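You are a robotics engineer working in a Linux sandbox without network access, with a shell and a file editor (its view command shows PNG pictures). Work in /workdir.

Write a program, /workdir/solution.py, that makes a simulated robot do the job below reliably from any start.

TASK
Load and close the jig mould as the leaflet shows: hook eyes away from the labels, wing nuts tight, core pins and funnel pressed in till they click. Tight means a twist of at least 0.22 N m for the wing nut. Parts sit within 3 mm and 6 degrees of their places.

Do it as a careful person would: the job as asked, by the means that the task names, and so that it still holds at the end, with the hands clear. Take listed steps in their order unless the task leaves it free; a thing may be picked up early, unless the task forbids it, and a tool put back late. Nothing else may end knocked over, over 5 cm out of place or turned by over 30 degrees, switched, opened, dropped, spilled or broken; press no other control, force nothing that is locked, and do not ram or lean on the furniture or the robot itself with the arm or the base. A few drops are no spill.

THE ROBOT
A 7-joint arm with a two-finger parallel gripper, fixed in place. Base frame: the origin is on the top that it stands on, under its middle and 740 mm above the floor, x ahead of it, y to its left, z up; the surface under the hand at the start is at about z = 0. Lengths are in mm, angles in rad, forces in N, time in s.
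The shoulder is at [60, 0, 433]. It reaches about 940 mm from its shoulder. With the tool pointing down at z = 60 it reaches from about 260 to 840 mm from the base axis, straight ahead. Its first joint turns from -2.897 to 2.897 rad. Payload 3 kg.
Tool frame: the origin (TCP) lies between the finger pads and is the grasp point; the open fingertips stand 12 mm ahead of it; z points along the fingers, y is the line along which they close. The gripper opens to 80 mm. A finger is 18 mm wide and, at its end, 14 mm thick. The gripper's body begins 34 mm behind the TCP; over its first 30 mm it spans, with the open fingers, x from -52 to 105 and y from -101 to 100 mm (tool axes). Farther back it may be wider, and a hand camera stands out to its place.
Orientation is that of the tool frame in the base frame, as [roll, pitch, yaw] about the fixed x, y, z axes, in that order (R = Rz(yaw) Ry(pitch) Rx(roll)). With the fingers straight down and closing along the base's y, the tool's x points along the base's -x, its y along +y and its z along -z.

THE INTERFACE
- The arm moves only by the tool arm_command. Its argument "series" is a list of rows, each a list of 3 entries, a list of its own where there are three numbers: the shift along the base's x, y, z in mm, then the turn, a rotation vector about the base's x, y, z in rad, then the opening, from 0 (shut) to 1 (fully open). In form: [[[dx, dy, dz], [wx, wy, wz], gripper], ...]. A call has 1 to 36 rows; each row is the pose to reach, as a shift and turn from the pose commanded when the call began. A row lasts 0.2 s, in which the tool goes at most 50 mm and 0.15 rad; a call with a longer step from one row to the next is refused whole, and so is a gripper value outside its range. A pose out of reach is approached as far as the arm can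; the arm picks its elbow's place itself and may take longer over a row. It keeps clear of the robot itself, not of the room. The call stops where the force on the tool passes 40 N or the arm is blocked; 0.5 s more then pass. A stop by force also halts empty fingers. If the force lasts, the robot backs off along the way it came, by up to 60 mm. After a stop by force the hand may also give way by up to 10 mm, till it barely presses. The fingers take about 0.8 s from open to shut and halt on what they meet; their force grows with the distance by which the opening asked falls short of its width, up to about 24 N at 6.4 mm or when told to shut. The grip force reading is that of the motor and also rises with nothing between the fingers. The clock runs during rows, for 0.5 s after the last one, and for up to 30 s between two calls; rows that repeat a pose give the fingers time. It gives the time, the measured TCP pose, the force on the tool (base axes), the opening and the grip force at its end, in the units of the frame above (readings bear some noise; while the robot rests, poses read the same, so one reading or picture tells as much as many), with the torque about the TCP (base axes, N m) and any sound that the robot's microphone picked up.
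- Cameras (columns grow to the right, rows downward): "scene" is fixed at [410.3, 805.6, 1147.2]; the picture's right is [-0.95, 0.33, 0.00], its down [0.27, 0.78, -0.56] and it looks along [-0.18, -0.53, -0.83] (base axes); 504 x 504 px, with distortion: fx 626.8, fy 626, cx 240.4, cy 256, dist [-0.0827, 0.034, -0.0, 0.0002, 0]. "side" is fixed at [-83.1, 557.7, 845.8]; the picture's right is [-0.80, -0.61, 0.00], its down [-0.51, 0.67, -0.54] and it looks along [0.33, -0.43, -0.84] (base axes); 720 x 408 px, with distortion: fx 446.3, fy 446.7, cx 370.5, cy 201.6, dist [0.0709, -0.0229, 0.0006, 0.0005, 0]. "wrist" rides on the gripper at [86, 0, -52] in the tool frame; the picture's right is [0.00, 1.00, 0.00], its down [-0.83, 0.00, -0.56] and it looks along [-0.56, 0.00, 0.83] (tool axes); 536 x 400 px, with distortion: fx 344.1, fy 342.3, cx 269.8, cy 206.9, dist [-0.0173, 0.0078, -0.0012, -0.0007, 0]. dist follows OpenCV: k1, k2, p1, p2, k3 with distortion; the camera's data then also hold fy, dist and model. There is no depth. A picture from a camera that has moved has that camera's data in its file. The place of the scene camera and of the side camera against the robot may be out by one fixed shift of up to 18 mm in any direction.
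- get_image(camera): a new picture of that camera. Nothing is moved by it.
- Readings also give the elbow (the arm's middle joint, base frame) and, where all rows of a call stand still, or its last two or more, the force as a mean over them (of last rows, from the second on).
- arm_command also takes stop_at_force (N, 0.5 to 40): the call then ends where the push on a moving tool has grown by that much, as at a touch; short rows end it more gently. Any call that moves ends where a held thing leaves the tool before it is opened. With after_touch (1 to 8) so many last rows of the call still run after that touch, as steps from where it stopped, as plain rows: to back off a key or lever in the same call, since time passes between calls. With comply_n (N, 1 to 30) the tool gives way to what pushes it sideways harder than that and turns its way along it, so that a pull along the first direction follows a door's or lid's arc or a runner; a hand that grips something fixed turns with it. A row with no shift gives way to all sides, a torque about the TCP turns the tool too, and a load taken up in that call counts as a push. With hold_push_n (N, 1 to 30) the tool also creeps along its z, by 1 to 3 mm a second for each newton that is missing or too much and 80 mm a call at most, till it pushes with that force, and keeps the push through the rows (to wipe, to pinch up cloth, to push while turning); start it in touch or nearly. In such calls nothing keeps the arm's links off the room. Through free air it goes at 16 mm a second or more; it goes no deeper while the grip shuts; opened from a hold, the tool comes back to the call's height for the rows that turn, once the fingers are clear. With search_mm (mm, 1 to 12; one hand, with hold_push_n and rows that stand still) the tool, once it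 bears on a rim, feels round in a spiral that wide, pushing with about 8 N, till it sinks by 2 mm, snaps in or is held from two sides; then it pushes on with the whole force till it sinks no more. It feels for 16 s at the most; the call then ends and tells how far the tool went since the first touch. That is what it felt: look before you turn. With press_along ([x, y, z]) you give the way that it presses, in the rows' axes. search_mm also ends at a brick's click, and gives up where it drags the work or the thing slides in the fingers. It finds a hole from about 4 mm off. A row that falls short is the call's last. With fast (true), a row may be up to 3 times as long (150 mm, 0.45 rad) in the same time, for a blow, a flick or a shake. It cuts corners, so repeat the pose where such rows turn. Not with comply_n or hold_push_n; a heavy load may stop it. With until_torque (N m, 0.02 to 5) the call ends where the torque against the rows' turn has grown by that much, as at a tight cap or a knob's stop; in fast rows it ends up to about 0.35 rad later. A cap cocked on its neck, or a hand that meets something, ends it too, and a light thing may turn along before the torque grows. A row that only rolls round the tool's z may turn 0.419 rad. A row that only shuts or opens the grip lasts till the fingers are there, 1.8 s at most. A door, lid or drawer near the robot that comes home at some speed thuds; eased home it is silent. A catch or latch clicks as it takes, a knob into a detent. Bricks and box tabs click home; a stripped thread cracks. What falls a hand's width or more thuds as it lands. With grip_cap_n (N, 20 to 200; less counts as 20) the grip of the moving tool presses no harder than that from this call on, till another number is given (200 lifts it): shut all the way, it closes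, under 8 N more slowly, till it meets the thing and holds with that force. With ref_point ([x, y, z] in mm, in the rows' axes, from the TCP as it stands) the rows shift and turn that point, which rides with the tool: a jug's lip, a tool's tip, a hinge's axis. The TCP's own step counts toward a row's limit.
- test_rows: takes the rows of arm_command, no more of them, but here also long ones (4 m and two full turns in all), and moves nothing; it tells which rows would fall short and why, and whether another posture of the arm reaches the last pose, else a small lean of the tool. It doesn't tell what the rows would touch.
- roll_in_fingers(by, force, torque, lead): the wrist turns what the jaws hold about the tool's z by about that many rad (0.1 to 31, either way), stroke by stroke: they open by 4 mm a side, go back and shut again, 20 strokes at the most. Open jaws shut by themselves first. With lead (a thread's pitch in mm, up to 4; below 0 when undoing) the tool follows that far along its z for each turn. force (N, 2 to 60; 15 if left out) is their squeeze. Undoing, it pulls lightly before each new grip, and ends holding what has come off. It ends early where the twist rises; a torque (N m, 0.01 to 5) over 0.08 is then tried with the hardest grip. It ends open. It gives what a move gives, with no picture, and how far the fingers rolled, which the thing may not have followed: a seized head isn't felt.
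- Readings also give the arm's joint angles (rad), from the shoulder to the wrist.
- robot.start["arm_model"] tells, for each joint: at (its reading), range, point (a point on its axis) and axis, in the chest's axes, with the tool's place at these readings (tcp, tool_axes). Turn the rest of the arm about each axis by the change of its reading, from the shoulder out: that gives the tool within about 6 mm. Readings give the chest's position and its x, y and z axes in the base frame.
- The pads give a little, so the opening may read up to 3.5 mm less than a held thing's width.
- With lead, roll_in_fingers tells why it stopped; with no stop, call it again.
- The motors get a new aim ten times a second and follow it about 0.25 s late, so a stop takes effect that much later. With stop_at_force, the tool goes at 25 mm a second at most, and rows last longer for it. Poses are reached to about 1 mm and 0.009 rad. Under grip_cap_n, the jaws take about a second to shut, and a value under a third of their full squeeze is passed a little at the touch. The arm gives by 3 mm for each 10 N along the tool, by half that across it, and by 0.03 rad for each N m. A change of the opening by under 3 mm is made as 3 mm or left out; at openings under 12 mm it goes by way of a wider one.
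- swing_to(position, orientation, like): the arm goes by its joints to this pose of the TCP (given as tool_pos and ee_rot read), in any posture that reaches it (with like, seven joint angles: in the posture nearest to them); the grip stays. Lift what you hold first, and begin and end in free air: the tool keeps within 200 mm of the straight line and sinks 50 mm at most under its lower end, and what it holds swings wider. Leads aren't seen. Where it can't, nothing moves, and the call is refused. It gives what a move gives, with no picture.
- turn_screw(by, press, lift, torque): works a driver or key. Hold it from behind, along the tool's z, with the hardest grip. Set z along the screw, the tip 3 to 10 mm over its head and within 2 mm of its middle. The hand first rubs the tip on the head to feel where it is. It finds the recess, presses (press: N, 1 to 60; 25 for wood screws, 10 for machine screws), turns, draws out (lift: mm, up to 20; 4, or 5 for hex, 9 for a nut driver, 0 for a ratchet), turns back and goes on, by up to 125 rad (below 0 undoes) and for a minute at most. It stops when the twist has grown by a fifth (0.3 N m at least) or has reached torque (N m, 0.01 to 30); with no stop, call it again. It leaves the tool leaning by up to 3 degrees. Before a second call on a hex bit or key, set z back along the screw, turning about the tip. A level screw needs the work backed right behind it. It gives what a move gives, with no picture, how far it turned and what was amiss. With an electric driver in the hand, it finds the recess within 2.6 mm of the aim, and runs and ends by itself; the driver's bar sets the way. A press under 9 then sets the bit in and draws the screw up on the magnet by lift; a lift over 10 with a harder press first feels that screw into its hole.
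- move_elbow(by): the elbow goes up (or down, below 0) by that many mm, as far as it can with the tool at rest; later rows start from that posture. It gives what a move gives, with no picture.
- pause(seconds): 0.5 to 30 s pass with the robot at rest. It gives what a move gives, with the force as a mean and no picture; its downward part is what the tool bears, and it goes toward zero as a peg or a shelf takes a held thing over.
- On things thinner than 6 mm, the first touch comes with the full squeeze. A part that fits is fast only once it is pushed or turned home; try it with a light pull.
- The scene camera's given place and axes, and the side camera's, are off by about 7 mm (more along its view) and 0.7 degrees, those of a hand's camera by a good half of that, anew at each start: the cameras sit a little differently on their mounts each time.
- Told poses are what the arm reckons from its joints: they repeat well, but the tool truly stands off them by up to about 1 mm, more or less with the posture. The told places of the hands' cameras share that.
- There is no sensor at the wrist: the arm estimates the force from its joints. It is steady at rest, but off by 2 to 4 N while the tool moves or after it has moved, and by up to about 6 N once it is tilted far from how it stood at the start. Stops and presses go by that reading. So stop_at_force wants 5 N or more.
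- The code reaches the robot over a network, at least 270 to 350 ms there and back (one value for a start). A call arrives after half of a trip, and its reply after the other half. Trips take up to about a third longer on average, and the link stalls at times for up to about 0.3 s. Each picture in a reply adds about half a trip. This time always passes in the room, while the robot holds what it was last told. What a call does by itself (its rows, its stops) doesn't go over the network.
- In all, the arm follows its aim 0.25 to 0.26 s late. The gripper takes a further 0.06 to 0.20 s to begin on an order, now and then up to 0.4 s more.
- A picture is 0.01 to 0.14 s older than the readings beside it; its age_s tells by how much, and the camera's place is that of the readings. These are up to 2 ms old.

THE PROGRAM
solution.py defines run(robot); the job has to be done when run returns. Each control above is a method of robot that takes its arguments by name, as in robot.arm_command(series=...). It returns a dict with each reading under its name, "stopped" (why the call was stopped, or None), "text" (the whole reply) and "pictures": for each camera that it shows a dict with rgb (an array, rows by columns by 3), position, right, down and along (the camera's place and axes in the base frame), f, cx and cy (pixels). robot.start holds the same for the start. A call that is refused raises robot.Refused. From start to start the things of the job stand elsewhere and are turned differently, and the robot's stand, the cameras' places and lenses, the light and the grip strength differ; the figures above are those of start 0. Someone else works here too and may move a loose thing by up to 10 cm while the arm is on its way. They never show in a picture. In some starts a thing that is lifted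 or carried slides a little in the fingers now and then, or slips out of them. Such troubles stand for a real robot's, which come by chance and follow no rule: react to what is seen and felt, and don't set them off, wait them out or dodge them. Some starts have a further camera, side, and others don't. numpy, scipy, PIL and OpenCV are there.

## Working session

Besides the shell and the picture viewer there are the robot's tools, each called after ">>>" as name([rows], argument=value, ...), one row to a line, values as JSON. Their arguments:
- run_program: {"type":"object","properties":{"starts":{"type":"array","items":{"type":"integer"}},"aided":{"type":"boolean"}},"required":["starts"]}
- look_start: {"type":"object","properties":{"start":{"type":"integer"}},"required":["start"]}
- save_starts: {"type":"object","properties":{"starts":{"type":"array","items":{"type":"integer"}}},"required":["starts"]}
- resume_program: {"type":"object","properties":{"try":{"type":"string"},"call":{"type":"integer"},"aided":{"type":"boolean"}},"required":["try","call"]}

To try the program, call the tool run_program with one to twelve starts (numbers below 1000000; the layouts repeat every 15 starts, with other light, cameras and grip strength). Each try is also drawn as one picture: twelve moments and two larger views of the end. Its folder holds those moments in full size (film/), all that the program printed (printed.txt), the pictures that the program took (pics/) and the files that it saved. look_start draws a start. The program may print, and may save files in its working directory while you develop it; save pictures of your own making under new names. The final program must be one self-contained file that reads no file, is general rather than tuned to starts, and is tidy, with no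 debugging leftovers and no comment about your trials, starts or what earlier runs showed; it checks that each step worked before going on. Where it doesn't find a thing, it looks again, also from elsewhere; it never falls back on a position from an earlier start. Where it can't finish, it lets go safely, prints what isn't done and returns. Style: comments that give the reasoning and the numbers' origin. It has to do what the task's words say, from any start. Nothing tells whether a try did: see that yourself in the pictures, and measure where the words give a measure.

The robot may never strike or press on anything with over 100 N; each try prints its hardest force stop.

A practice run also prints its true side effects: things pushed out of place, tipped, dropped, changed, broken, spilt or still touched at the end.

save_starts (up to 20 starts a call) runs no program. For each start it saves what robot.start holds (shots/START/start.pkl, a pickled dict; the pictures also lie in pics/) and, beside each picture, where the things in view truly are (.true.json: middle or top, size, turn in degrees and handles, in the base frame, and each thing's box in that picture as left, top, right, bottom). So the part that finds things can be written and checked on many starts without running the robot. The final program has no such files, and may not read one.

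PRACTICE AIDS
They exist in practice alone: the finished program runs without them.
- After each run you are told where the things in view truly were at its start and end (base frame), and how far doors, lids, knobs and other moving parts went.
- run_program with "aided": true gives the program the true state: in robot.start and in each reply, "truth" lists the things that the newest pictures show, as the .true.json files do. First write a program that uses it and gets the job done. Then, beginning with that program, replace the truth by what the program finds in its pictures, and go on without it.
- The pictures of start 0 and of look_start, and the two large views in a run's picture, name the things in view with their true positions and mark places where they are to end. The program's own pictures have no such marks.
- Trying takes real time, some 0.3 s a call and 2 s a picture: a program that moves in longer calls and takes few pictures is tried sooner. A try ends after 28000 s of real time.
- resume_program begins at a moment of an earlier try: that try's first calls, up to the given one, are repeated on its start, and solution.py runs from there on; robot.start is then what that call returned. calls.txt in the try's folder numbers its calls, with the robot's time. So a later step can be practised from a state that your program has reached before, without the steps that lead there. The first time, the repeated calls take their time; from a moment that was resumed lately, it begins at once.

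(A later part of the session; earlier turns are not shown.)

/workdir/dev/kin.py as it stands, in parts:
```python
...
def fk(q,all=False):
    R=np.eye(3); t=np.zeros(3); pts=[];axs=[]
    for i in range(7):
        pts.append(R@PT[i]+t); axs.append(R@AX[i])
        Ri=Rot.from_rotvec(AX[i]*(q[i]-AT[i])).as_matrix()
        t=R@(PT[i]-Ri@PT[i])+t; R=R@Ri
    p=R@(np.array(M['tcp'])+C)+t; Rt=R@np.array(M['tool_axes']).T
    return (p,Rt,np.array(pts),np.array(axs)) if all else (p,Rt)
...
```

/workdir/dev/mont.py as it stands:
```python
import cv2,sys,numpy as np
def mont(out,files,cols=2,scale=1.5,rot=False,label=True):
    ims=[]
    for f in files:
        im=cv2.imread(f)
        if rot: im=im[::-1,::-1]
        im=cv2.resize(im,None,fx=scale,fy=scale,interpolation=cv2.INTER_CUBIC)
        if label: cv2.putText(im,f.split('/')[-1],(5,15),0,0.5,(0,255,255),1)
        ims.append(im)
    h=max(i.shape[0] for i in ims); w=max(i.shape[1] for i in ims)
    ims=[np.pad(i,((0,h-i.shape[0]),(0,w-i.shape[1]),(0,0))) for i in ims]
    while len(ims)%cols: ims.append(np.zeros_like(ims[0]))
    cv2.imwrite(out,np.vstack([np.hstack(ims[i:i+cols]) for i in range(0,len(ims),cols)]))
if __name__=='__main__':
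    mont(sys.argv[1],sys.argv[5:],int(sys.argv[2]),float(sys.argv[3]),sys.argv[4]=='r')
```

```bash
cd /workdir; R=runs/005_start0; cut -c1-140 $R/printed.txt | sed -n '1,60p' | awk 'NR%1==0'; python3 dev/mont.py view/m1.png 4 0.9 n $R/b[0-3][0-2].png; python3 dev/mont.py view/m2.png 4 0.9 n $R/blk?.png $R/hk?.png $R/pl?.png;  python3 dev/mont.py view/m3.png 4 0.9 n $R/cv[02].png $R/in?.png $R/nt?.png $R/ws?.png
```

```text
turn [ 330. -220.  160.] 0.0 0.0 err 0.5 0.003 None 1.9 [-0.869, 0.134, 0.147, 2.864, -0.154, 0.147, -0.574]
turn [ 330. -220.  160.] 0.0 0.0 err 0.1 0.002 None 2.9 [-0.876, 0.134, 0.154, 2.864, -0.143, 0.147, -0.583]
turn [ 368. -220.  140.] 0.0 0.5 err 0.4 0.008 None 4.6 [-0.59, 0.356, 0.044, 2.461, -0.374, 0.801, -0.211]
turn [ 368. -220.  128.] 0.0 0.5 err 0.6 0.002 None 5.6 [-0.585, 0.394, 0.038, 2.45, -0.389, 0.771, -0.204]
turn [ 368. -220.  140.] 0.0 0.5 err 0.4 0.003 None 7.1 [-0.588, 0.356, 0.042, 2.463, -0.377, 0.796, -0.216]
turn [ 317. -220.  140.] 0.0 -0.1 err 1.6 0.007 None 9.0 [-1.089, 0.234, 0.269, 2.909, -0.215, -0.068, -0.62]
turn [ 317. -220.  113.] 0.0 -0.1 err 1.6 0.006 None 10.0 [-0.932, 0.356, 0.126, 2.875, -0.183, -0.152, -0.628]
turn [ 316. -219.  140.] 0.0 -0.1 err 0.9 0.005 None 11.6 [-1.075, 0.234, 0.257, 2.915, -0.22, -0.072, -0.602]
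turn [ 326. -231.  141.] 0.9 0.1 err 0.3 0.008 None 14.2 [-0.876, 0.227, 0.047, 2.782, -0.768, 0.166, -0.974]
turn [ 326. -231.  141.] 0.9 0.1 err 0.8 0.009 None 15.3 [-0.888, 0.229, 0.056, 2.786, -0.754, 0.152, -0.99]
turn [ 327. -232.  141.] 0.9 0.1 err 0.1 0.008 None 16.8 [-0.867, 0.229, 0.037, 2.782, -0.777, 0.154, -0.956]
turn [ 336. -246.  140.] 1.6 0.0 err 0.7 0.01 None 19.0 [-1.237, 0.281, 0.36, 2.745, -0.656, 0.173, -1.848]
turn [ 336. -246.  139.] 1.6 0.0 err 1.3 0.006 None 20.1 [-1.288, 0.29, 0.398, 2.742, -0.688, 0.169, -1.82]
turn [ 337. -246.  140.] 1.6 0.0 err 0.3 0.006 None 21.6 [-1.288, 0.29, 0.398, 2.742, -0.686, 0.169, -1.822]
turn [ 354. -238.  140.] 2.4 0.0 err 0.9 0.008 None 23.8 [-1.393, 0.333, 0.525, 2.697, -0.857, 0.225, -2.45]
turn [ 354. -238.  139.] 2.4 0.0 err 0.5 0.005 None 24.9 [-1.4, 0.339, 0.532, 2.695, -0.848, 0.223, -2.463]
turn [ 354. -237.  140.] 2.4 0.0 err 0.4 0.006 None 26.4 [-1.405, 0.333, 0.539, 2.698, -0.836, 0.225, -2.463]
turn [ 385. -266.  140.] 2.4 -0.4 err 0.6 0.008 None 28.1 [-1.459, 0.553, 0.714, 2.33, -0.473, 0.867, -2.756]
turn [ 385. -266.  120.] 2.4 -0.4 err 0.6 0.006 None 29.1 [-1.431, 0.6, 0.67, 2.321, -0.513, 0.822, -2.726]
turn [ 385. -266.  140.] 2.4 -0.4 err 1.0 0.004 None 30.7 [-1.459, 0.546, 0.712, 2.334, -0.473, 0.862, -2.758]
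turn [ 191. -257.  140.] 2.3 0.0 err 0.4 0.006 None 32.7 [-1.613, 0.192, 0.234, 2.925, -1.077, 0.051, -2.609]
turn [ 191. -257.  109.] 2.3 0.0 err 0.7 0.003 None 33.8 [-1.463, 0.354, 0.047, 2.787, -1.517, 0.016, -2.203]
turn [ 191. -257.  140.] 2.3 0.0 err 1.1 0.008 None 35.3 [-1.702, 0.201, 0.318, 2.922, -1.065, 0.068, -2.62]
turn [ 187. -227.  140.] 1.5 0.3 err 1.1 0.006 None 37.9 [-1.749, 0.166, 0.508, 2.887, -2.285, 0.258, -0.482]
turn [ 187. -227.   89.] 1.5 0.3 err 0.3 0.008 None 39.1 [-1.785, 0.433, 0.515, 2.815, -2.419, 0.457, -0.421]
turn [ 187. -227.  140.] 1.5 0.3 err 0.5 0.01 None 40.9 [-1.782, 0.173, 0.532, 2.882, -2.3, 0.253, -0.475]
turn [ 186. -293.  140.] 1.6 -0.3 err 0.6 0.005 None 43.2 [-2.203, 0.342, 0.855, 2.749, -0.424, 0.503, -2.534]
turn [ 186. -293.  109.] 1.6 -0.3 err 0.9 0.005 None 44.2 [-2.054, 0.454, 0.668, 2.705, -0.576, 0.442, -2.431]
turn [ 330. -200.  140.] 2.4 0.0 err 1.1 0.003 None 47.4 [-1.555, 0.307, 0.661, 2.791, -1.07, 0.213, -2.255]
turn [330.   0. 130.] 3.14 0.0 err 1.2 0.005 None 49.4 [-1.19, 0.363, 0.794, 2.88, -1.546, 0.258, -2.023]
turn [290. -30. 120.] 3.14 0.0 err 0.7 0.005 None 50.7 [-1.265, 0.363, 0.675, 2.913, -1.841, 0.229, -1.915]
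turn [250. -30.  85.] 3.14 0.0 err 0.3 0.009 None 52.5 [-1.349, 0.56, 0.625, 2.906, -2.206, 0.391, -1.707]
turn [330. -30. 110.] 3.14 -0.35 err 0.8 0.009 None 54.5 [-1.223, 0.503, 0.871, 2.761, -0.935, 0.634, -2.566]
turn [290.  65. 120.] 3.14 0.0 err 0.7 0.003 None 56.7 [-0.962, 0.401, 0.768, 2.909, -1.798, 0.281, -1.571]
turn [250.  65.  85.] 3.14 0.0 err 0.5 0.003 None 58.4 [-0.965, 0.604, 0.698, 2.904, -2.142, 0.445, -1.316]
turn [330.  65. 110.] 3.14 -0.35 err 0.9 0.003 None 60.5 [-1.042, 0.609, 0.939, 2.744, -0.96, 0.646, -2.297]
turn [290. 160. 120.] 3.14 0.0 err 0.8 0.005 None 62.4 [-0.63, 0.463, 0.834, 2.834, -1.627, 0.34, -1.367]
turn [250. 160.  85.] 3.14 0.0 err 1.2 0.005 None 64.1 [-0.559, 0.642, 0.747, 2.817, -1.951, 0.454, -1.068]
turn [330. 160. 110.] 3.14 -0.35 err 0.6 0.003 None 66.1 [-0.792, 0.71, 0.963, 2.663, -0.932, 0.656, -2.075]
turn [300. 160. 120.] 3.14 0.0 err 0.7 0.0 None 68.0 [-0.581, 0.443, 0.782, 2.819, -1.574, 0.307, -1.415]
turn [290. 160. 100.] 1.57 0.0 err 0.8 0.003 None 71.4 [-0.609, 0.581, 0.785, 2.784, -1.754, 0.403, 0.286]
turn [290.  60. 100.] 1.57 0.0 err 1.2 0.006 None 73.5 [-0.824, 0.473, 0.614, 2.852, -1.948, 0.279, 0.122]
turn [290. -20. 100.] 1.57 0.0 err 1.4 0.008 None 76.0 [-0.923, 0.421, 0.429, 2.838, -2.005, 0.197, -0.082]
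turn [330.  60. 130.] 1.57 0.0 err 1.2 0.005 None 78.7 [-0.738, 0.302, 0.586, 2.873, -1.473, 0.162, -0.274]
turn [330.  59. 140.] 1.57 0.0 err 0.7 0.007 None 79.8 [-0.764, 0.239, 0.635, 2.913, -1.326, 0.15, -0.386]
turn [421.  48. 157.] 1.57 0.2 err 0.6 0.005 None 81.5 [-0.742, 0.272, 0.773, 2.705, -1.04, 0.45, -0.567]
turn [421.  48. 157.] 1.57 0.2 err 0.4 0.006 None 82.7 [-0.738, 0.271, 0.773, 2.704, -1.04, 0.459, -0.565]
turn [421.  48. 157.] 1.57 0.2 err 0.0 0.003 None 84.3 [-0.74, 0.271, 0.771, 2.705, -1.038, 0.452, -0.564]
turn [421.  -0. 140.] 1.57 -0.2 err 1.4 0.005 None 86.7 [-1.192, 0.482, 0.852, 2.74, -0.846, 0.222, -1.115]
turn [421.  -0. 133.] 1.57 -0.2 err 0.7 0.005 None 87.7 [-1.141, 0.49, 0.798, 2.726, -0.874, 0.213, -1.093]
turn [421.  -1. 140.] 1.57 -0.2 err 0.8 0.006 None 89.2 [-1.185, 0.476, 0.848, 2.738, -0.845, 0.229, -1.114]
turn [421.  62. 157.] 0.0 0.3 err 0.5 0.007 None 93.3 [-0.574, 0.288, 0.667, 2.615, -0.269, 0.616, 0.339]
turn [421.  62. 157.] 0.0 0.3 err 0.6 0.009 None 94.3 [-0.576, 0.288, 0.667, 2.615, -0.267, 0.614, 0.335]
turn [421.  62. 158.] 0.0 0.3 err 0.1 0.005 None 95.8 [-0.579, 0.291, 0.668, 2.609, -0.258, 0.623, 0.333]
turn [373.  62. 140.] 0.0 -0.2 err 1.3 0.005 None 98.9 [-1.339, 0.648, 1.119, 2.81, -1.927, 0.536, 1.557]
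turn [373.  62. 119.] 0.0 -0.2 err 0.7 0.006 None 99.9 [-1.274, 0.728, 1.03, 2.775, -2.014, 0.583, 1.588]
turn [373.  62. 140.] 0.0 -0.2 err 1.2 0.005 None 101.5 [-1.339, 0.634, 1.122, 2.812, -1.913, 0.525, 1.552]
turn [437. 300. 140.] 0.0 0.5 err 0.5 0.002 None 103.7 [-0.531, 1.138, 1.127, 2.07, -0.815, 1.162, 1.114]
turn [437. 300.  73.] 0.0 0.5 err 1.2 0.004 None 104.9 [-0.463, 1.241, 1.009, 2.005, -0.909, 1.093, 1.11]
turn [437. 299. 140.] 0.0 0.5 err 0.8 0.006 None 106.7 [-0.543, 1.143, 1.136, 2.075, -0.827, 1.166, 1.121]
```

View /workdir/view/m1.png

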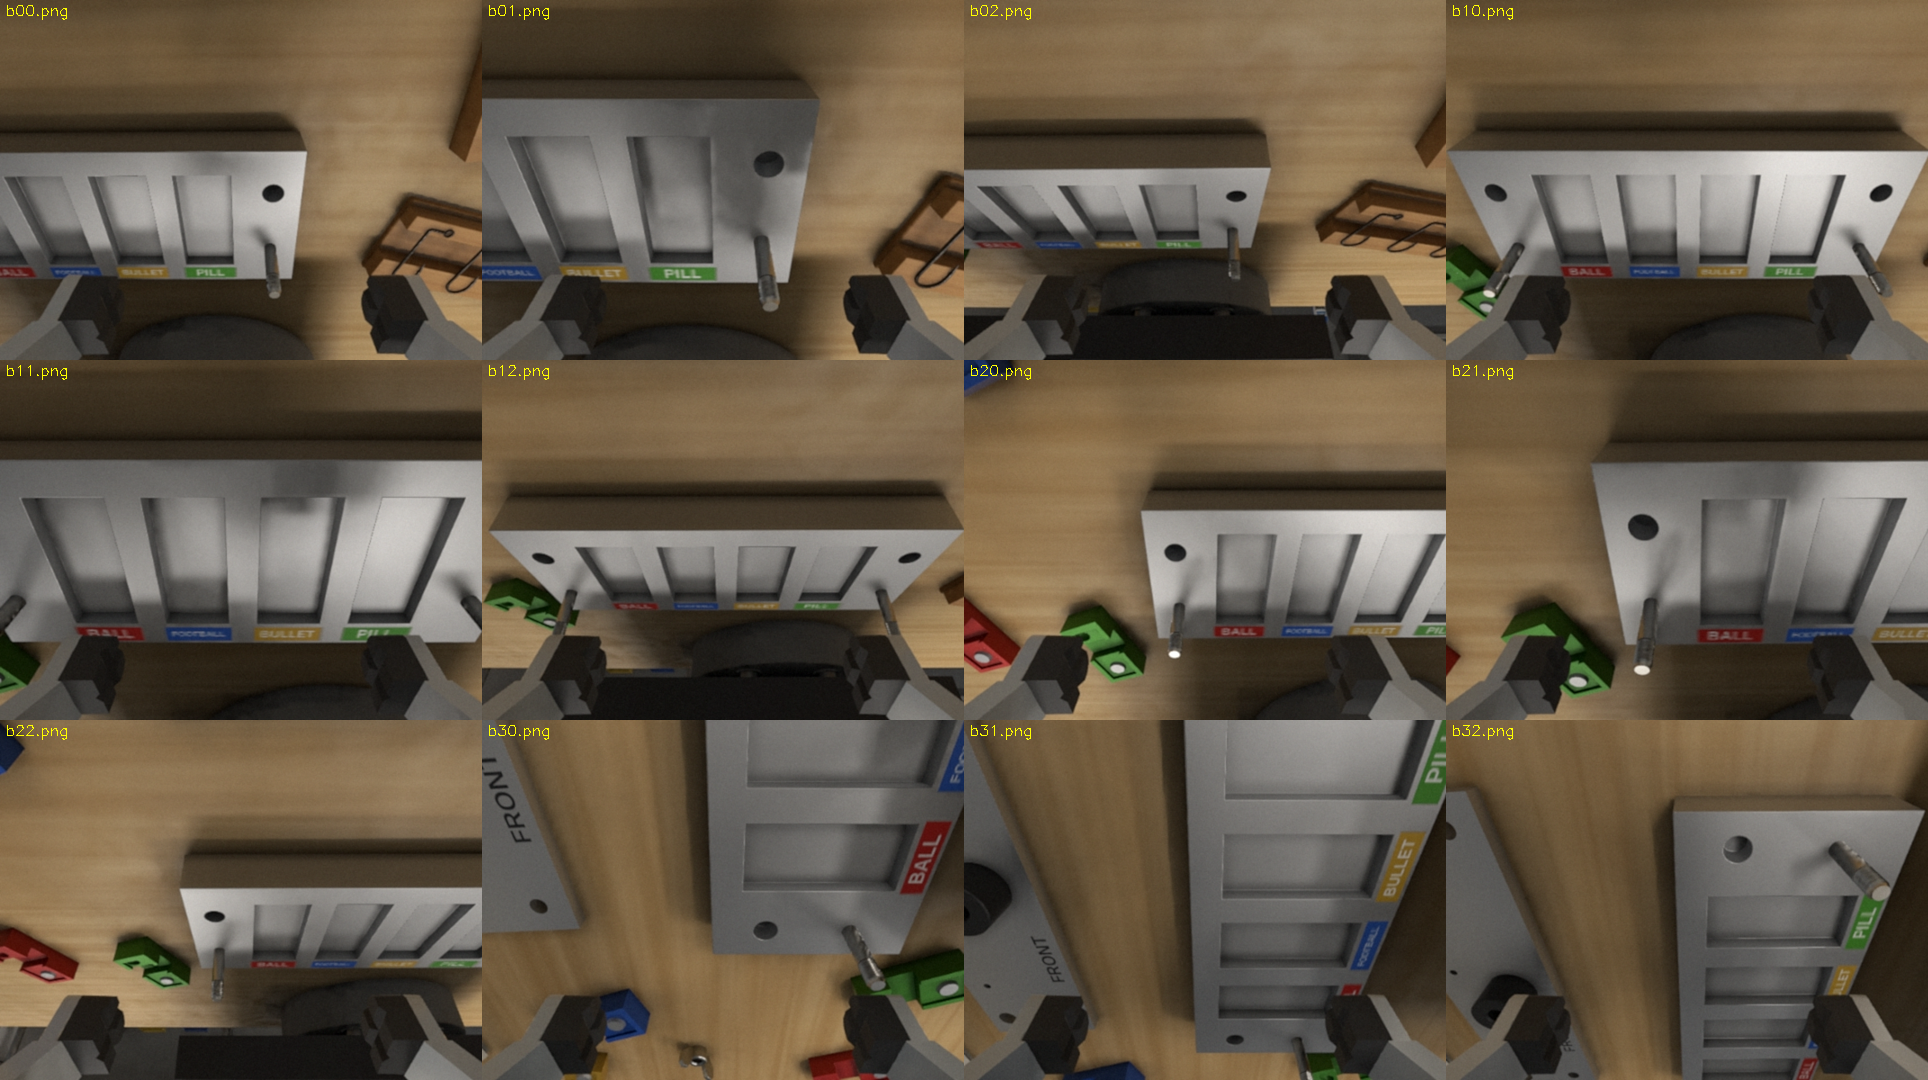

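View /workdir/view/m2.png

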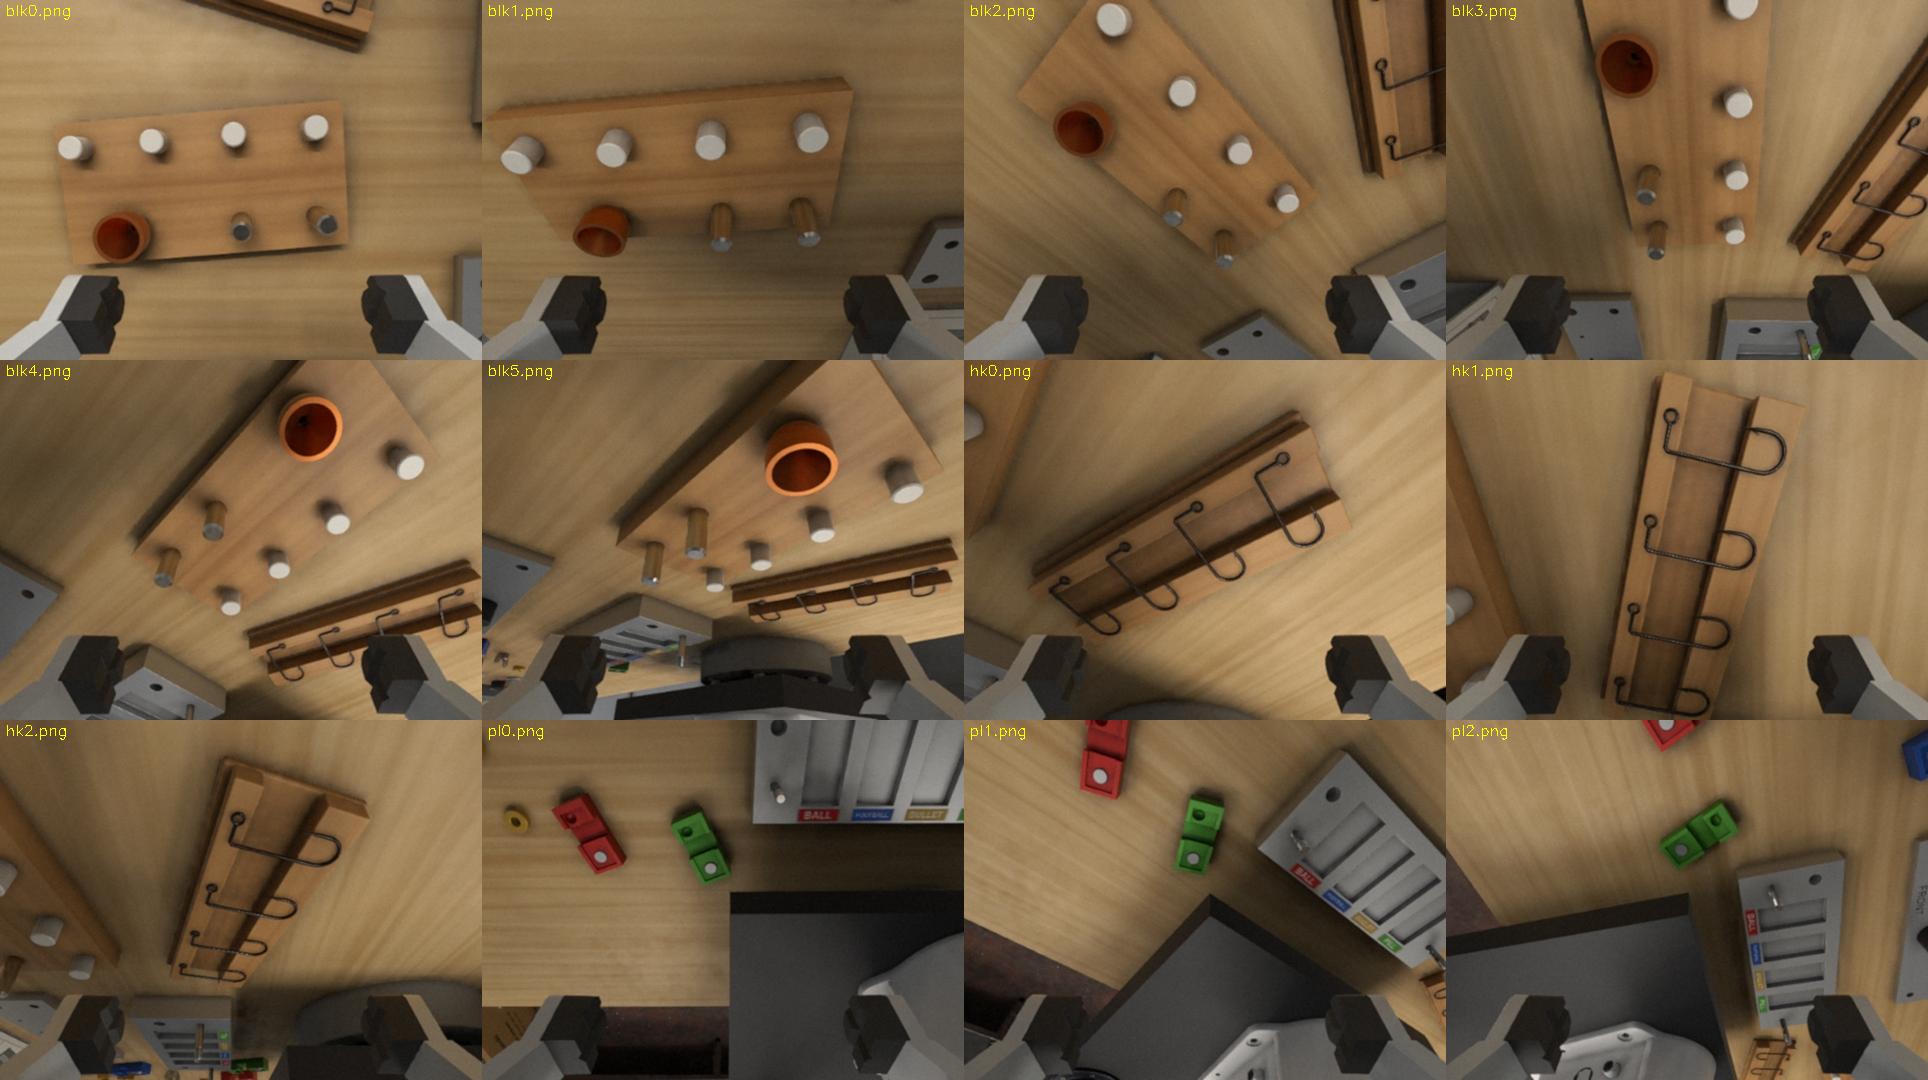

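View /workdir/view/m3.png

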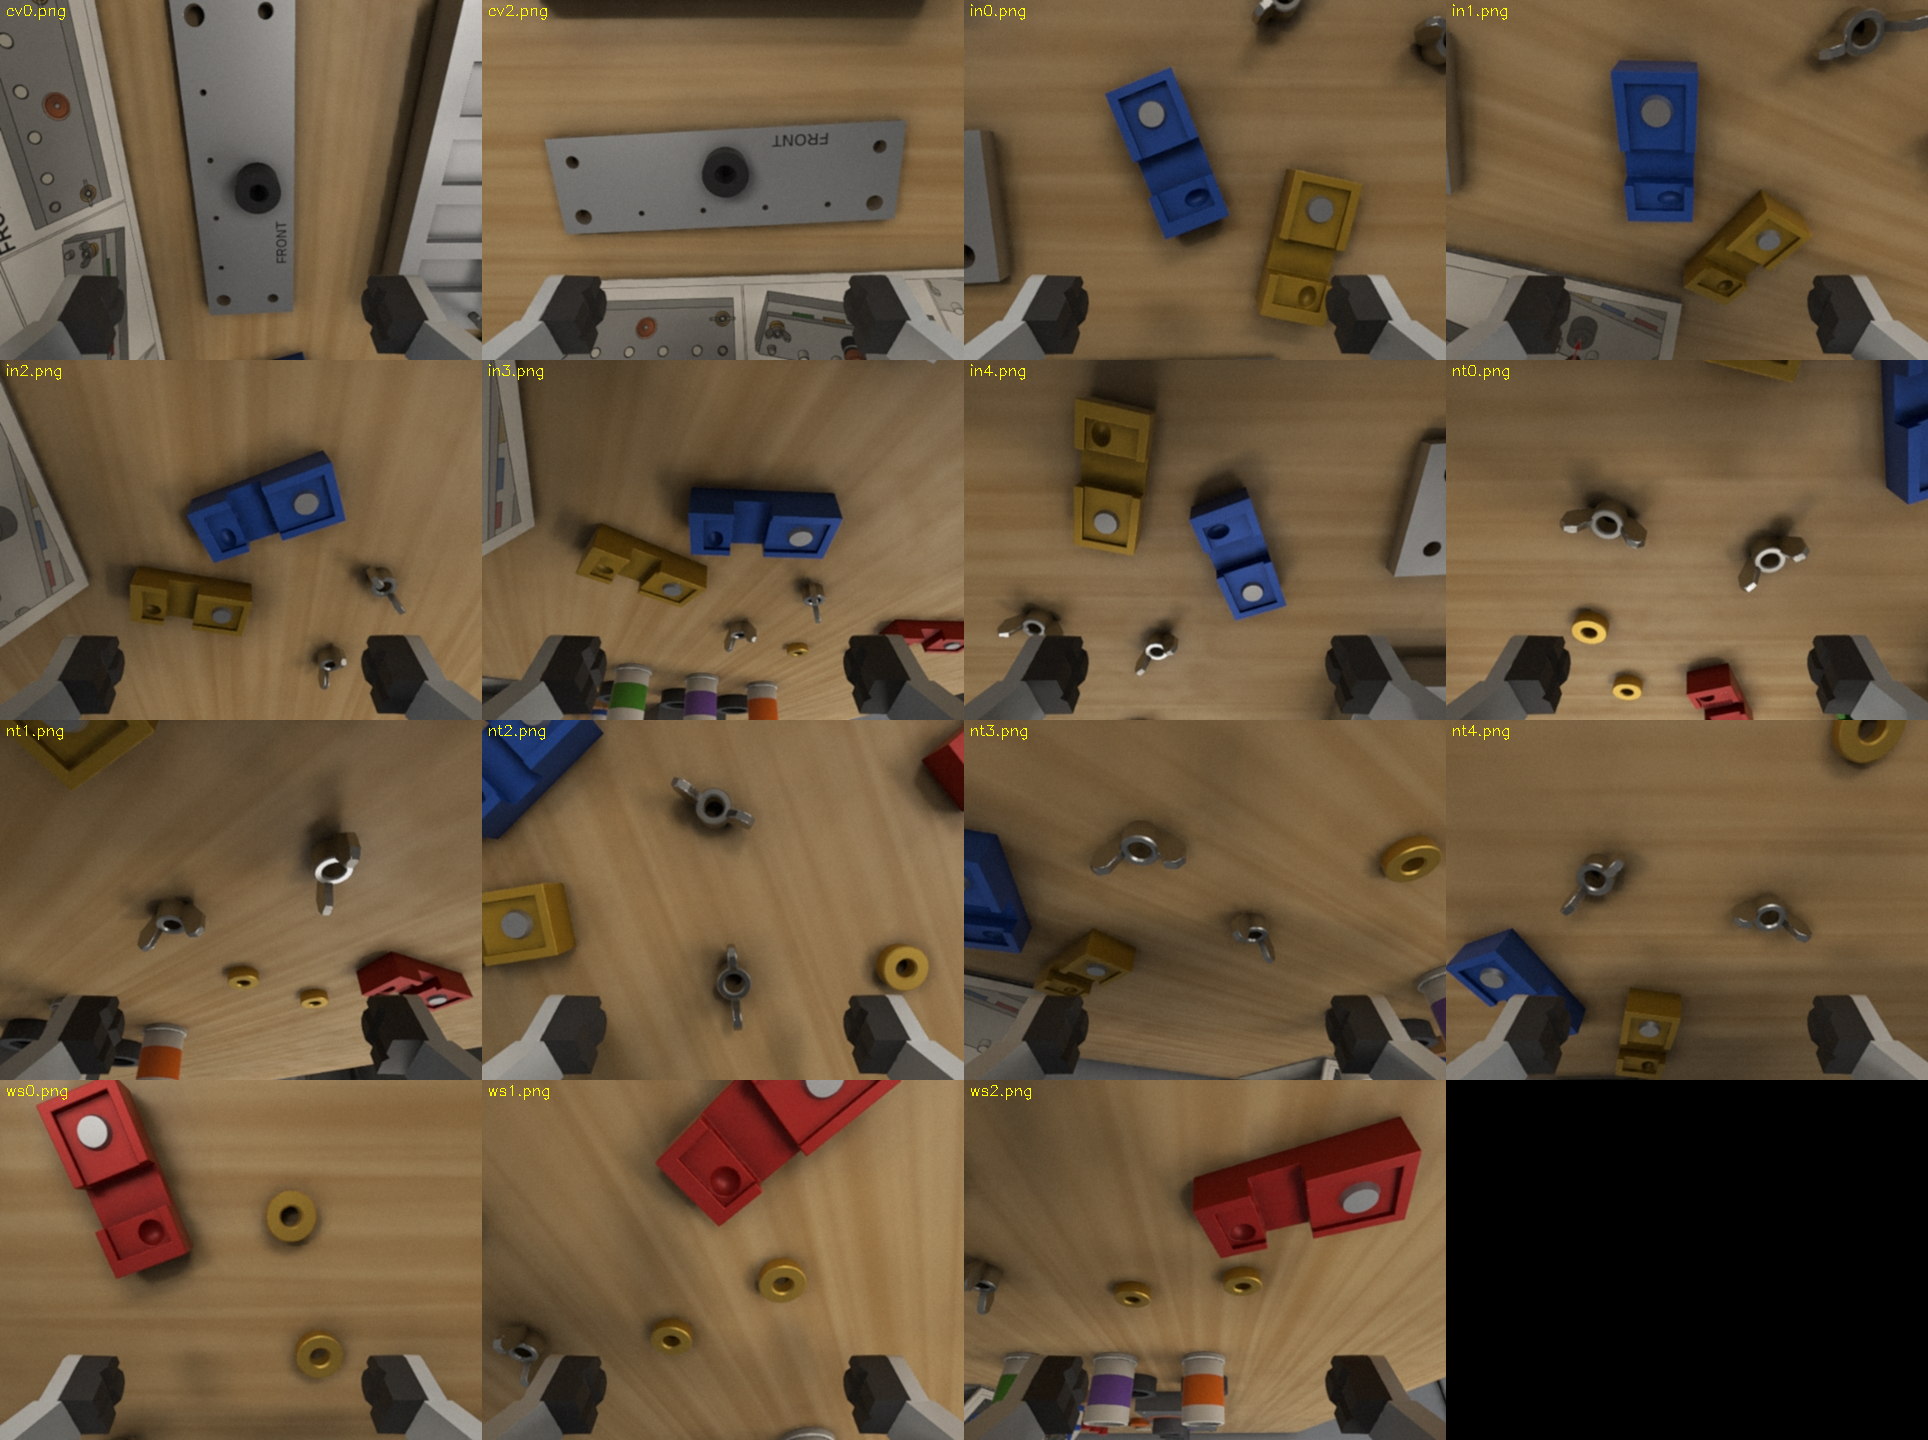

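```bash
cd /workdir; cat > dev/geo.py <<'EOF'
import numpy as np, cv2, pickle, glob
from scipy.spatial.transform import Rotation as Rot
from scipy.optimize import least_squares
from scipy.ndimage import map_coordinates
np.set_printoptions(precision=2,suppress=True,linewidth=170)
def load(f):
    c=pickle.load(open(f,'rb'))
    if 'pictures' in c: c=c['pictures']['wrist']
    c['name']=f.split('/')[-1][:-4]
    c['R']=np.array([c['right'],c['down'],c['along']]); u,_,v=np.linalg.svd(c['R']); c['R']=u@v
    c['img']=cv2.GaussianBlur(c['rgb'].astype(np.float32),(0,0),0.6)
    return c
def campose(c,cal):
    return Rot.from_rotvec(cal[3:6]/1000).as_matrix().T@c['R'], c['position']+c['R'].T@cal[:3]
def proj(c,P,cal):
    R,p=campose(c,cal)
    X=(np.asarray(P,float)-p)@R.T; x=X[...,0]/X[...,2]; y=X[...,1]/X[...,2]; r=x*x+y*y
    k1,k2,p1,p2,k3=c['dist']; k=1+k1*r+k2*r*r+k3*r**3
    return np.stack([c['f']*(x*k+2*p1*x*y+p2*(r+2*x*x))+c['cx'],c['fy']*(y*k+p1*(r+2*y*y)+2*p2*x*y)+c['cy']],-1)
def ray(c,uv,cal):
    R,p=campose(c,cal)
    K=np.array([[c['f'],0,c['cx']],[0,c['fy'],c['cy']],[0,0,1]])
    n=cv2.undistortPoints(np.array(uv,float).reshape(-1,1,2),K,c['dist']).reshape(-1,2)
    d=np.c_[n,np.ones(len(n))]@R
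    return p,d/np.linalg.norm(d,axis=1)[:,None]
def tri(obs,cal):
    A=np.zeros((3,3));b=np.zeros(3)
    for c,uv in obs:
        p,d=ray(c,[uv],cal); M=np.eye(3)-np.outer(d[0],d[0]); A+=M;b+=M@p
    X=np.linalg.solve(A,b); return X,[np.round(proj(c,X,cal)-uv,1) for c,uv in obs]
def Rz(a): return Rot.from_euler('z',a).as_matrix()
def line(a,b,n,trim=0.1):
    a=np.array(a,float);b=np.array(b,float); t=np.linspace(trim,1-trim,n)[:,None]
    return np.c_[a+(b-a)*t,np.tile((b-a)/np.linalg.norm(b-a),(n,1))]
def rect(x0,x1,y0,y1,z,nx=8,ny=8):
    return np.vstack([line((x0,y0,z),(x1,y0,z),nx),line((x1,y0,z),(x1,y1,z),ny),line((x1,y1,z),(x0,y1,z),nx),line((x0,y1,z),(x0,y0,z),ny)])
def circle(x,y,z,r,n=24):
    t=np.arange(n)*2*np.pi/n
    return np.c_[x+r*np.cos(t),y+r*np.sin(t),np.full(n,z),-np.sin(t),np.cos(t),np.zeros(n)]
def place(E,x,y,z,yaw):
    R=Rz(yaw); return np.c_[E[:,:3]@R.T+[x,y,z],E[:,3:]@R.T]
def search(c,E,cal,reach,thr=3):
    uv=proj(c,E[:,:3],cal); t=proj(c,E[:,:3]+0.1*E[:,3:],cal)-uv; t/=np.linalg.norm(t,axis=1)[:,None]
    n=np.c_[-t[:,1],t[:,0]]
    s=np.arange(-reach-1,reach+1.01,0.5)
    g=(uv[:,None,None]+s[None,None,:,None]*n[:,None,None]+np.array([-1,0,1])[None,:,None,None]*t[:,None,None]).astype(np.float32)
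    v=np.stack([map_coordinates(c['img'][...,k],[g[...,1],g[...,0]],order=1,mode='nearest') for k in range(3)],-1).mean(1)
    d=np.linalg.norm(v[:,2:]-v[:,:-2],axis=2); s=s[1:-1]
    pk=(d[:,1:-1]>=d[:,:-2])&(d[:,1:-1]>=d[:,2:])
    k=np.argmax(d[:,1:-1]*pk*np.exp(-0.5*(s[1:-1]/reach)**2),1)+1; i=np.arange(len(k))
    a,b,cc=d[i,k-1],d[i,k],d[i,k+1]
    off=s[k]+0.5*np.clip(0.5*(a-cc)/np.minimum(a-2*b+cc,-1e-6),-.5,.5)
    ok=pk[i,k-1]&(b>thr)&(uv[:,0]>4)&(uv[:,0]<531)&(uv[:,1]>4)&(uv[:,1]<395)&~((uv[:,1]>298)&((uv[:,0]<145)|(uv[:,0]>395)))
    return uv+off[:,None]*n,n,ok
def fit(views,model,x0,reaches=(8,5,3,2,1.5),prior=None):
    """model(x,view)->(edges in world, cal)"""
    x=np.array(x0,float)
    for reach in reaches:
        obs=[]
        for c in views:
            E,cal=model(x,c); obs.append(search(c,E,cal,reach))
        def res(x,pr=True):
            out=[]
            for c,(uv,n,ok) in zip(views,obs):
                E,cal=model(x,c); out.append(((proj(c,E[:,:3],cal)-uv)*n).sum(1)[ok])
            if not pr: return out
            return np.concatenate(out+([prior(x)] if prior else []))
        s=least_squares(res,x,loss='cauchy',f_scale=max(0.3,reach/5),x_scale='jac',max_nfev=15); x=s.x
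    r=res(x,False)
    print('n',[len(a) for a in r],'mad',np.array([np.median(abs(a)) if len(a) else 0 for a in r]))
    return x
def draw(c,E,cal,k=4,crop=True,pad=12):
    uv=proj(c,E[:,:3],cal)
    im=cv2.resize(c['rgb'][:,:,::-1],None,fx=k,fy=k,interpolation=cv2.INTER_CUBIC)
    im=np.clip(255*(im/255.)**0.7,0,255).astype(np.uint8)
    for u,v in uv:
        if abs(u)<1e4 and abs(v)<1e4: cv2.circle(im,(int((u+.5)*k),int((v+.5)*k)),1,(0,255,0),-1)
    if crop:
        lo=np.clip(uv.min(0)-pad,0,[535,399])*k; hi=np.clip(uv.max(0)+pad,0,[535,399])*k
        im=im[int(lo[1]):int(hi[1])+1,int(lo[0]):int(hi[0])+1]
    return im
def tile(ims,out,W=1900):
    rows=[];cur=[];w=0
    for im in ims:
        im=im[:,:W]
        if w+im.shape[1]>W: rows.append(cur);cur=[];w=0
        cur.append(im);w+=im.shape[1]
    rows.append(cur); o=[]
    for r in rows:
        h=max(i.shape[0] for i in r); x=np.hstack([np.pad(i,((0,h-i.shape[0]),(0,0),(0,0))) for i in r]); o.append(np.pad(x,((0,2),(0,W-x.shape[1]),(0,0))))
    cv2.imwrite(out,np.vstack(o))
def ortho(c,cal,ctr,yaw,hx,hy,z,s=0.1,step=5,gamma=0.7):
    xs=np.arange(-hx,hx,s); ys=np.arange(hy,-hy,-s); X,Y=np.meshgrid(xs,ys)
    P=np.stack([X,Y,np.zeros_like(X)],-1)@Rz(yaw).T+[ctr[0],ctr[1],z]
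    uv=proj(c,P,cal).astype(np.float32)
    im=cv2.remap(c['rgb'][:,:,::-1].copy(),uv[...,0],uv[...,1],cv2.INTER_CUBIC)
    im=np.clip(255*(im/255.)**gamma,0,255).astype(np.uint8)
    for v in range(-200,201,step):
        for w in range(-200,201,step): cv2.circle(im,(int((v+hx)/s),int((hy-w)/s)),2 if v==0 or w==0 else 1,(0,255,255),-1)
    return im
EOF
python3 - <<'EOF'
import sys; sys.path.insert(0,'/workdir/dev')
from geo import *
V=[load(f) for f in sorted(glob.glob('/workdir/runs/005_start0/*.pkl'))]
M=[];P=[]
for c in V:
    Rt=Rot.from_euler('xyz',c['ee_rot']).as_matrix(); M.append(c['R']@Rt); P.append(Rt.T@(c['position']-c['tool_pos']))
np.set_printoptions(precision=4)
print(np.mean(M,0),np.std(M,0).max(),np.mean(P,0),np.std(P,0))
D={c['name']:c for c in V}
a=load('/workdir/runs/002_start0/basea.pkl')
tile([ortho(c,np.zeros(6),(245,65),-np.pi/2,140,60,24,0.16,10) for c in (D['b10'],a)],'/workdir/view/m1.png')
EOF
```

```text
[[ 0.0002  1.     -0.0003]
 [-0.8268  0.     -0.5625]
 [-0.5625  0.0003  0.8268]] 0.0013300380895053159 [ 86.7222   0.0826 -51.8216] [0.3894 0.6618 0.386 ]
```

View /workdir/view/m1.png

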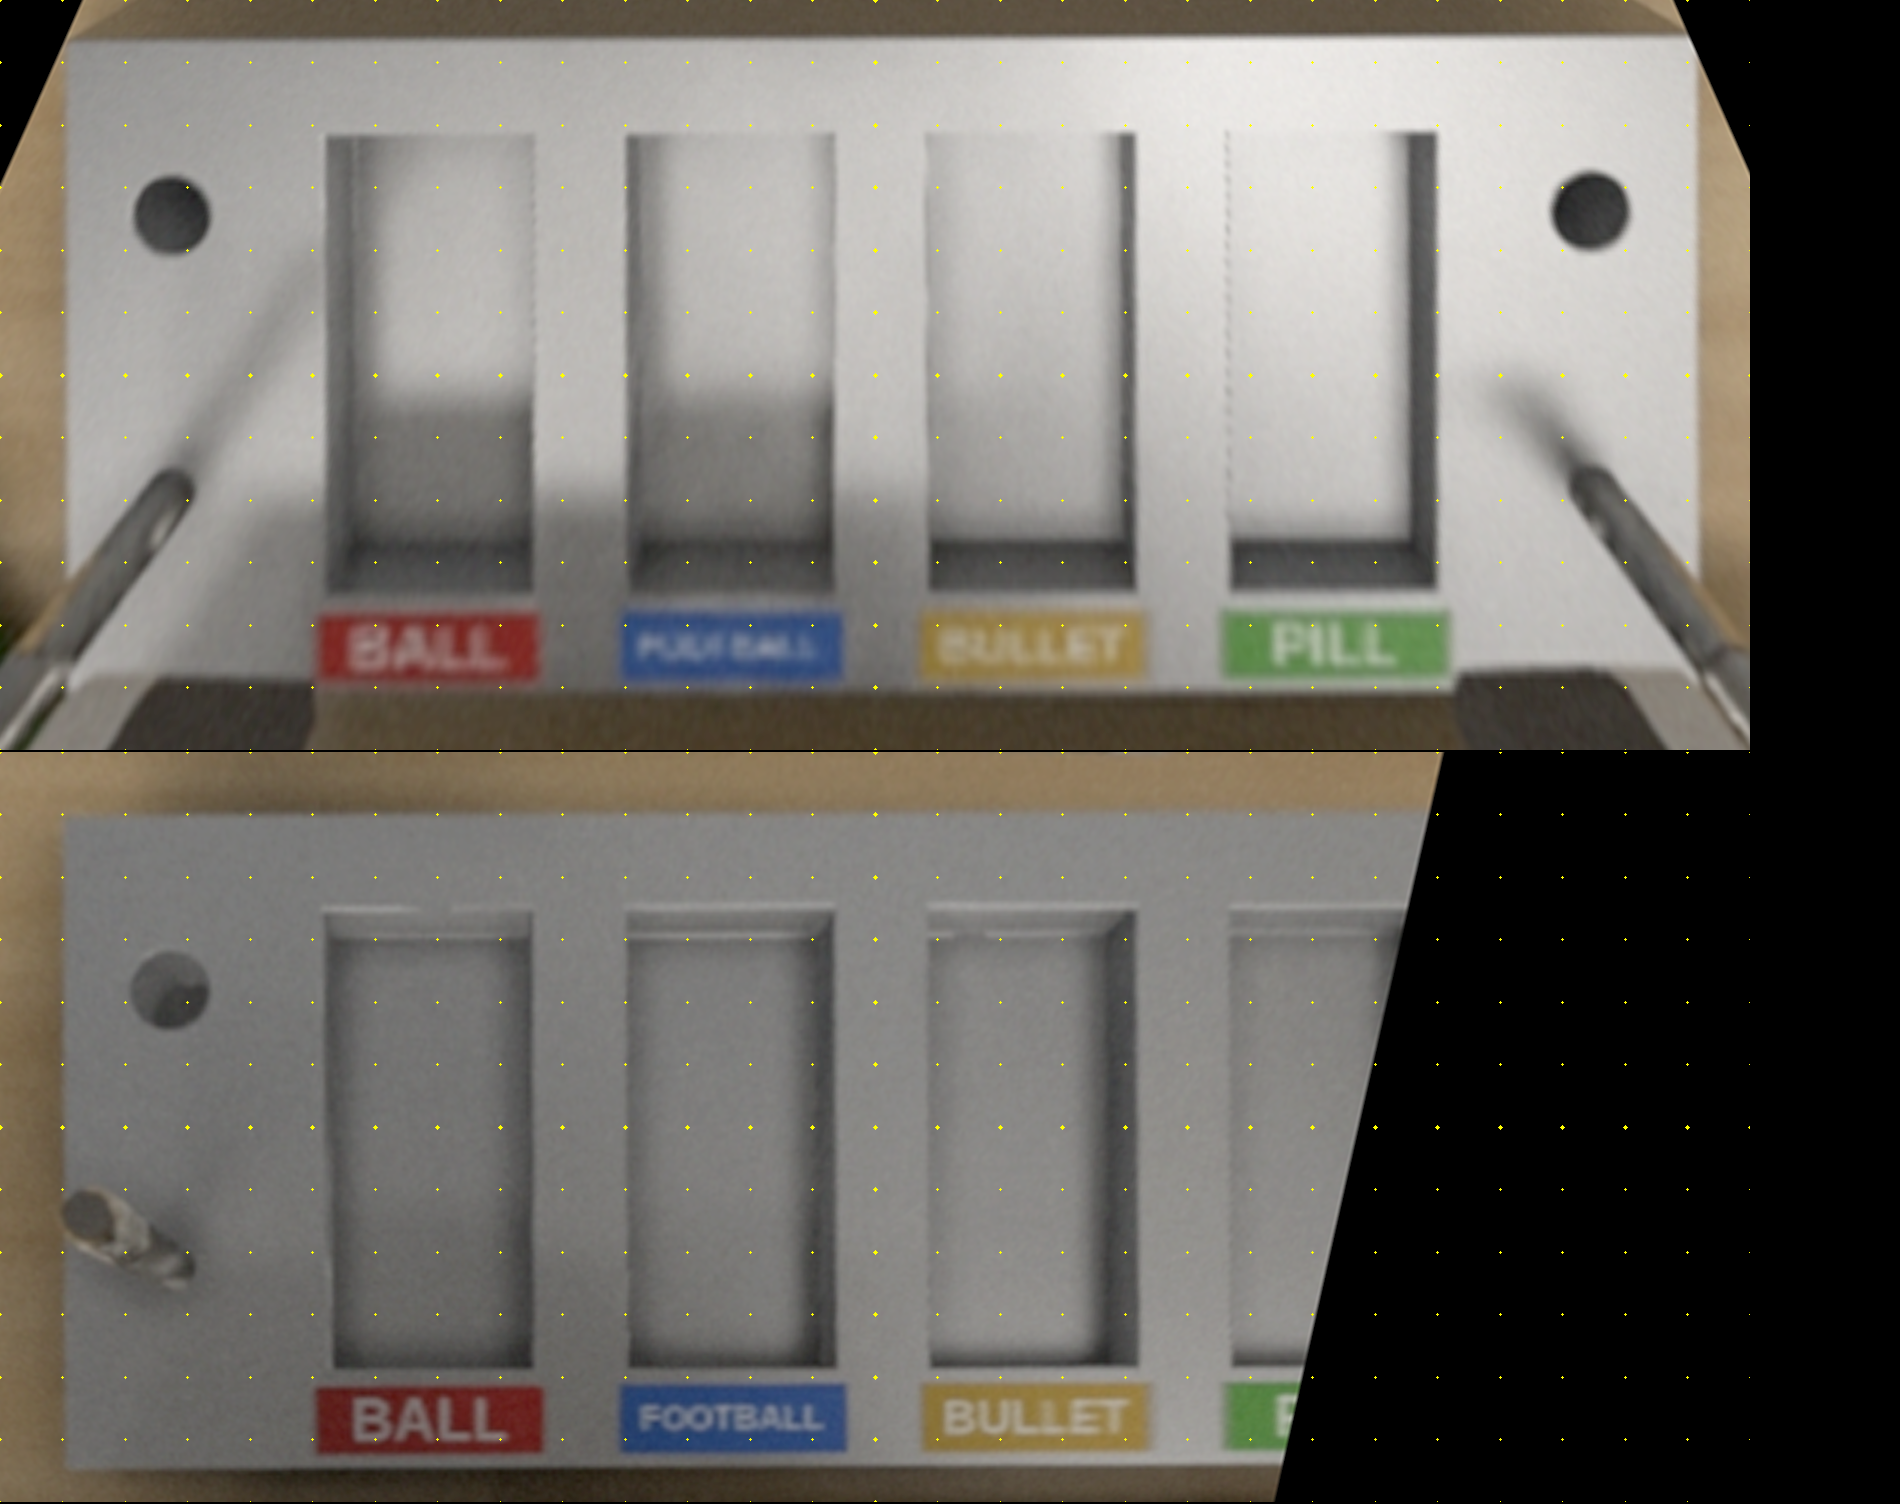

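```bash
cd /workdir; python3 - <<'EOF'
import sys; sys.path.insert(0,'/workdir/dev')
from geo import *
import kin
V=[load(f) for f in sorted(glob.glob('/workdir/runs/005_start0/*.pkl'))]
M0=np.array([[0,1,0],[-0.8268,0,-0.5625],[-0.5625,0,0.8268]])
for c in V[::2]:
    Rt=Rot.from_euler('xyz',c['ee_rot']).as_matrix(); p,R=kin.fk(c['q'])
    print(c['name'],Rt.T@(c['position']-c['tool_pos']),'world',(c['position']-c['tool_pos'])-Rt@[86.1,0,-51.8],Rot.from_matrix((M0.T@c['R']).T@Rt.T).as_rotvec()*1000,'fk',p-c['tool_pos'],Rot.from_matrix(R@Rt.T).as_rotvec()*1000)
EOF
```

```text
b00 [ 86.46   0.67 -51.64] world [ 0.36 -0.67 -0.16] [-0.88  1.34  0.65] fk [0.09 0.3  0.03] [-0.37 -0.92  2.2 ]
b02 [ 86.53   1.44 -52.12] world [ 0.51 -1.44  0.15] [ 0.18 -3.68 -1.69] fk [0.32 0.7  0.11] [ 1.3  -1.7  -0.62]
b11 [ 86.8    0.52 -51.93] world [ 0.7  -0.52  0.13] [0.83 2.36 1.82] fk [0.53 0.09 0.07] [ 0.18 -2.37  1.97]
b20 [ 87.     1.26 -51.15] world [ 0.91 -1.25 -0.64] [ 1.16  4.58 -0.05] fk [ 0.02  0.17 -0.09] [-0.07 -0.01  1.05]
b22 [ 86.46   0.82 -52.  ] world [ 0.4  -0.82  0.06] [-0.53 -0.79 -0.75] fk [-0.26  0.34 -0.06] [ 0.2   0.35 -0.66]
b31 [ 86.74  -0.35 -51.93] world [ 0.35 -0.64  0.13] [-2.2   0.79 -0.03] fk [-0.36  0.24  0.01] [ 1.86 -0.93  1.93]
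blk0 [ 86.11  -0.65 -51.69] world [-0.06 -0.65 -0.09] [-0.54 -0.05  0.43] fk [ 0.91 -0.    0.25] [-0.66 -3.33  1.03]
blk2 [ 86.83  -0.5  -51.64] world [-0.06 -0.89 -0.09] [-0.39  1.72 -0.16] fk [-0.3   0.69 -0.09] [0.28 1.12 1.19]
blk4 [ 87.22   0.53 -51.73] world [ 0.48 -1.14 -0.07] [0.12 0.91 0.13] fk [ 0.36 -0.06  0.29] [-0.21 -1.47  0.32]
cv0 [ 87.37  -0.08 -51.29] world [ 0.09 -1.35 -0.24] [ 1.55  1.13 -0.48] fk [-0.33 -0.15 -0.04] [ 0.97  0.1  -0.85]
cv2 [ 86.21  -0.71 -51.87] world [-0.08 -0.71  0.11] [-0.39  2.42 -0.37] fk [-0.53  0.51 -0.13] [ 0.56  0.9  -1.14]
hk0 [ 87.32   0.12 -51.6 ] world [ 0.73 -0.99 -0.2 ] [1.63 0.75 0.32] fk [-0.6  -0.83  0.33] [-1.21  0.75 -1.45]
hk2 [ 86.82  -0.18 -52.5 ] world [ 0.21 -0.89  0.46] [-1.46 -0.16 -0.04] fk [ 0.16 -0.52  0.2 ] [-0.45 -1.11 -0.52]
in1 [ 86.69  -0.34 -52.  ] world [-0.41 -0.54  0.2 ] [1.67 1.22 1.19] fk [-0.37 -0.44 -0.23] [0.7  0.03 0.83]
in3 [ 86.88  -0.22 -52.41] world [ 0.58 -0.75  0.35] [-0.6  -0.37 -0.64] fk [ 0.46 -0.06 -0.01] [-0.   -1.59 -2.12]
nt0 [ 86.7    0.92 -52.3 ] world [ 0.6  -0.92  0.5 ] [ 1.39 -0.5  -0.8 ] fk [-0.88  0.53  0.25] [ 2.37 -0.54  0.63]
nt2 [ 86.98  -0.18 -51.44] world [-0.18 -0.95  0.11] [ 2.59 -0.13  1.43] fk [-0.14  0.16 -0.26] [ 1.43 -0.17 -0.94]
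nt4 [ 86.05  -0.95 -51.86] world [ 0.05 -0.95  0.06] [0.34 0.33 0.37] fk [ 0.58 -0.44  0.16] [-1.13 -1.65 -1.49]
pl1 [ 86.29   0.7  -51.58] world [ 0.58 -0.43 -0.23] [1.13 0.77 0.31] fk [-0.67  0.12 -0.18] [ 0.09 -0.38  2.12]
ws0 [ 86.1   -0.92 -51.2 ] world [-0.23 -0.92 -0.56] [ 0.92 -0.03 -0.64] fk [ 0.14 -0.04 -0.13] [ 0.46  0.86 -1.46]
ws2 [ 86.95  -0.23 -52.5 ] world [ 0.23 -1.05  0.32] [-0.75  0.26 -0.27] fk [0.66 0.34 0.22] [ 0.86 -1.53 -0.86]
```

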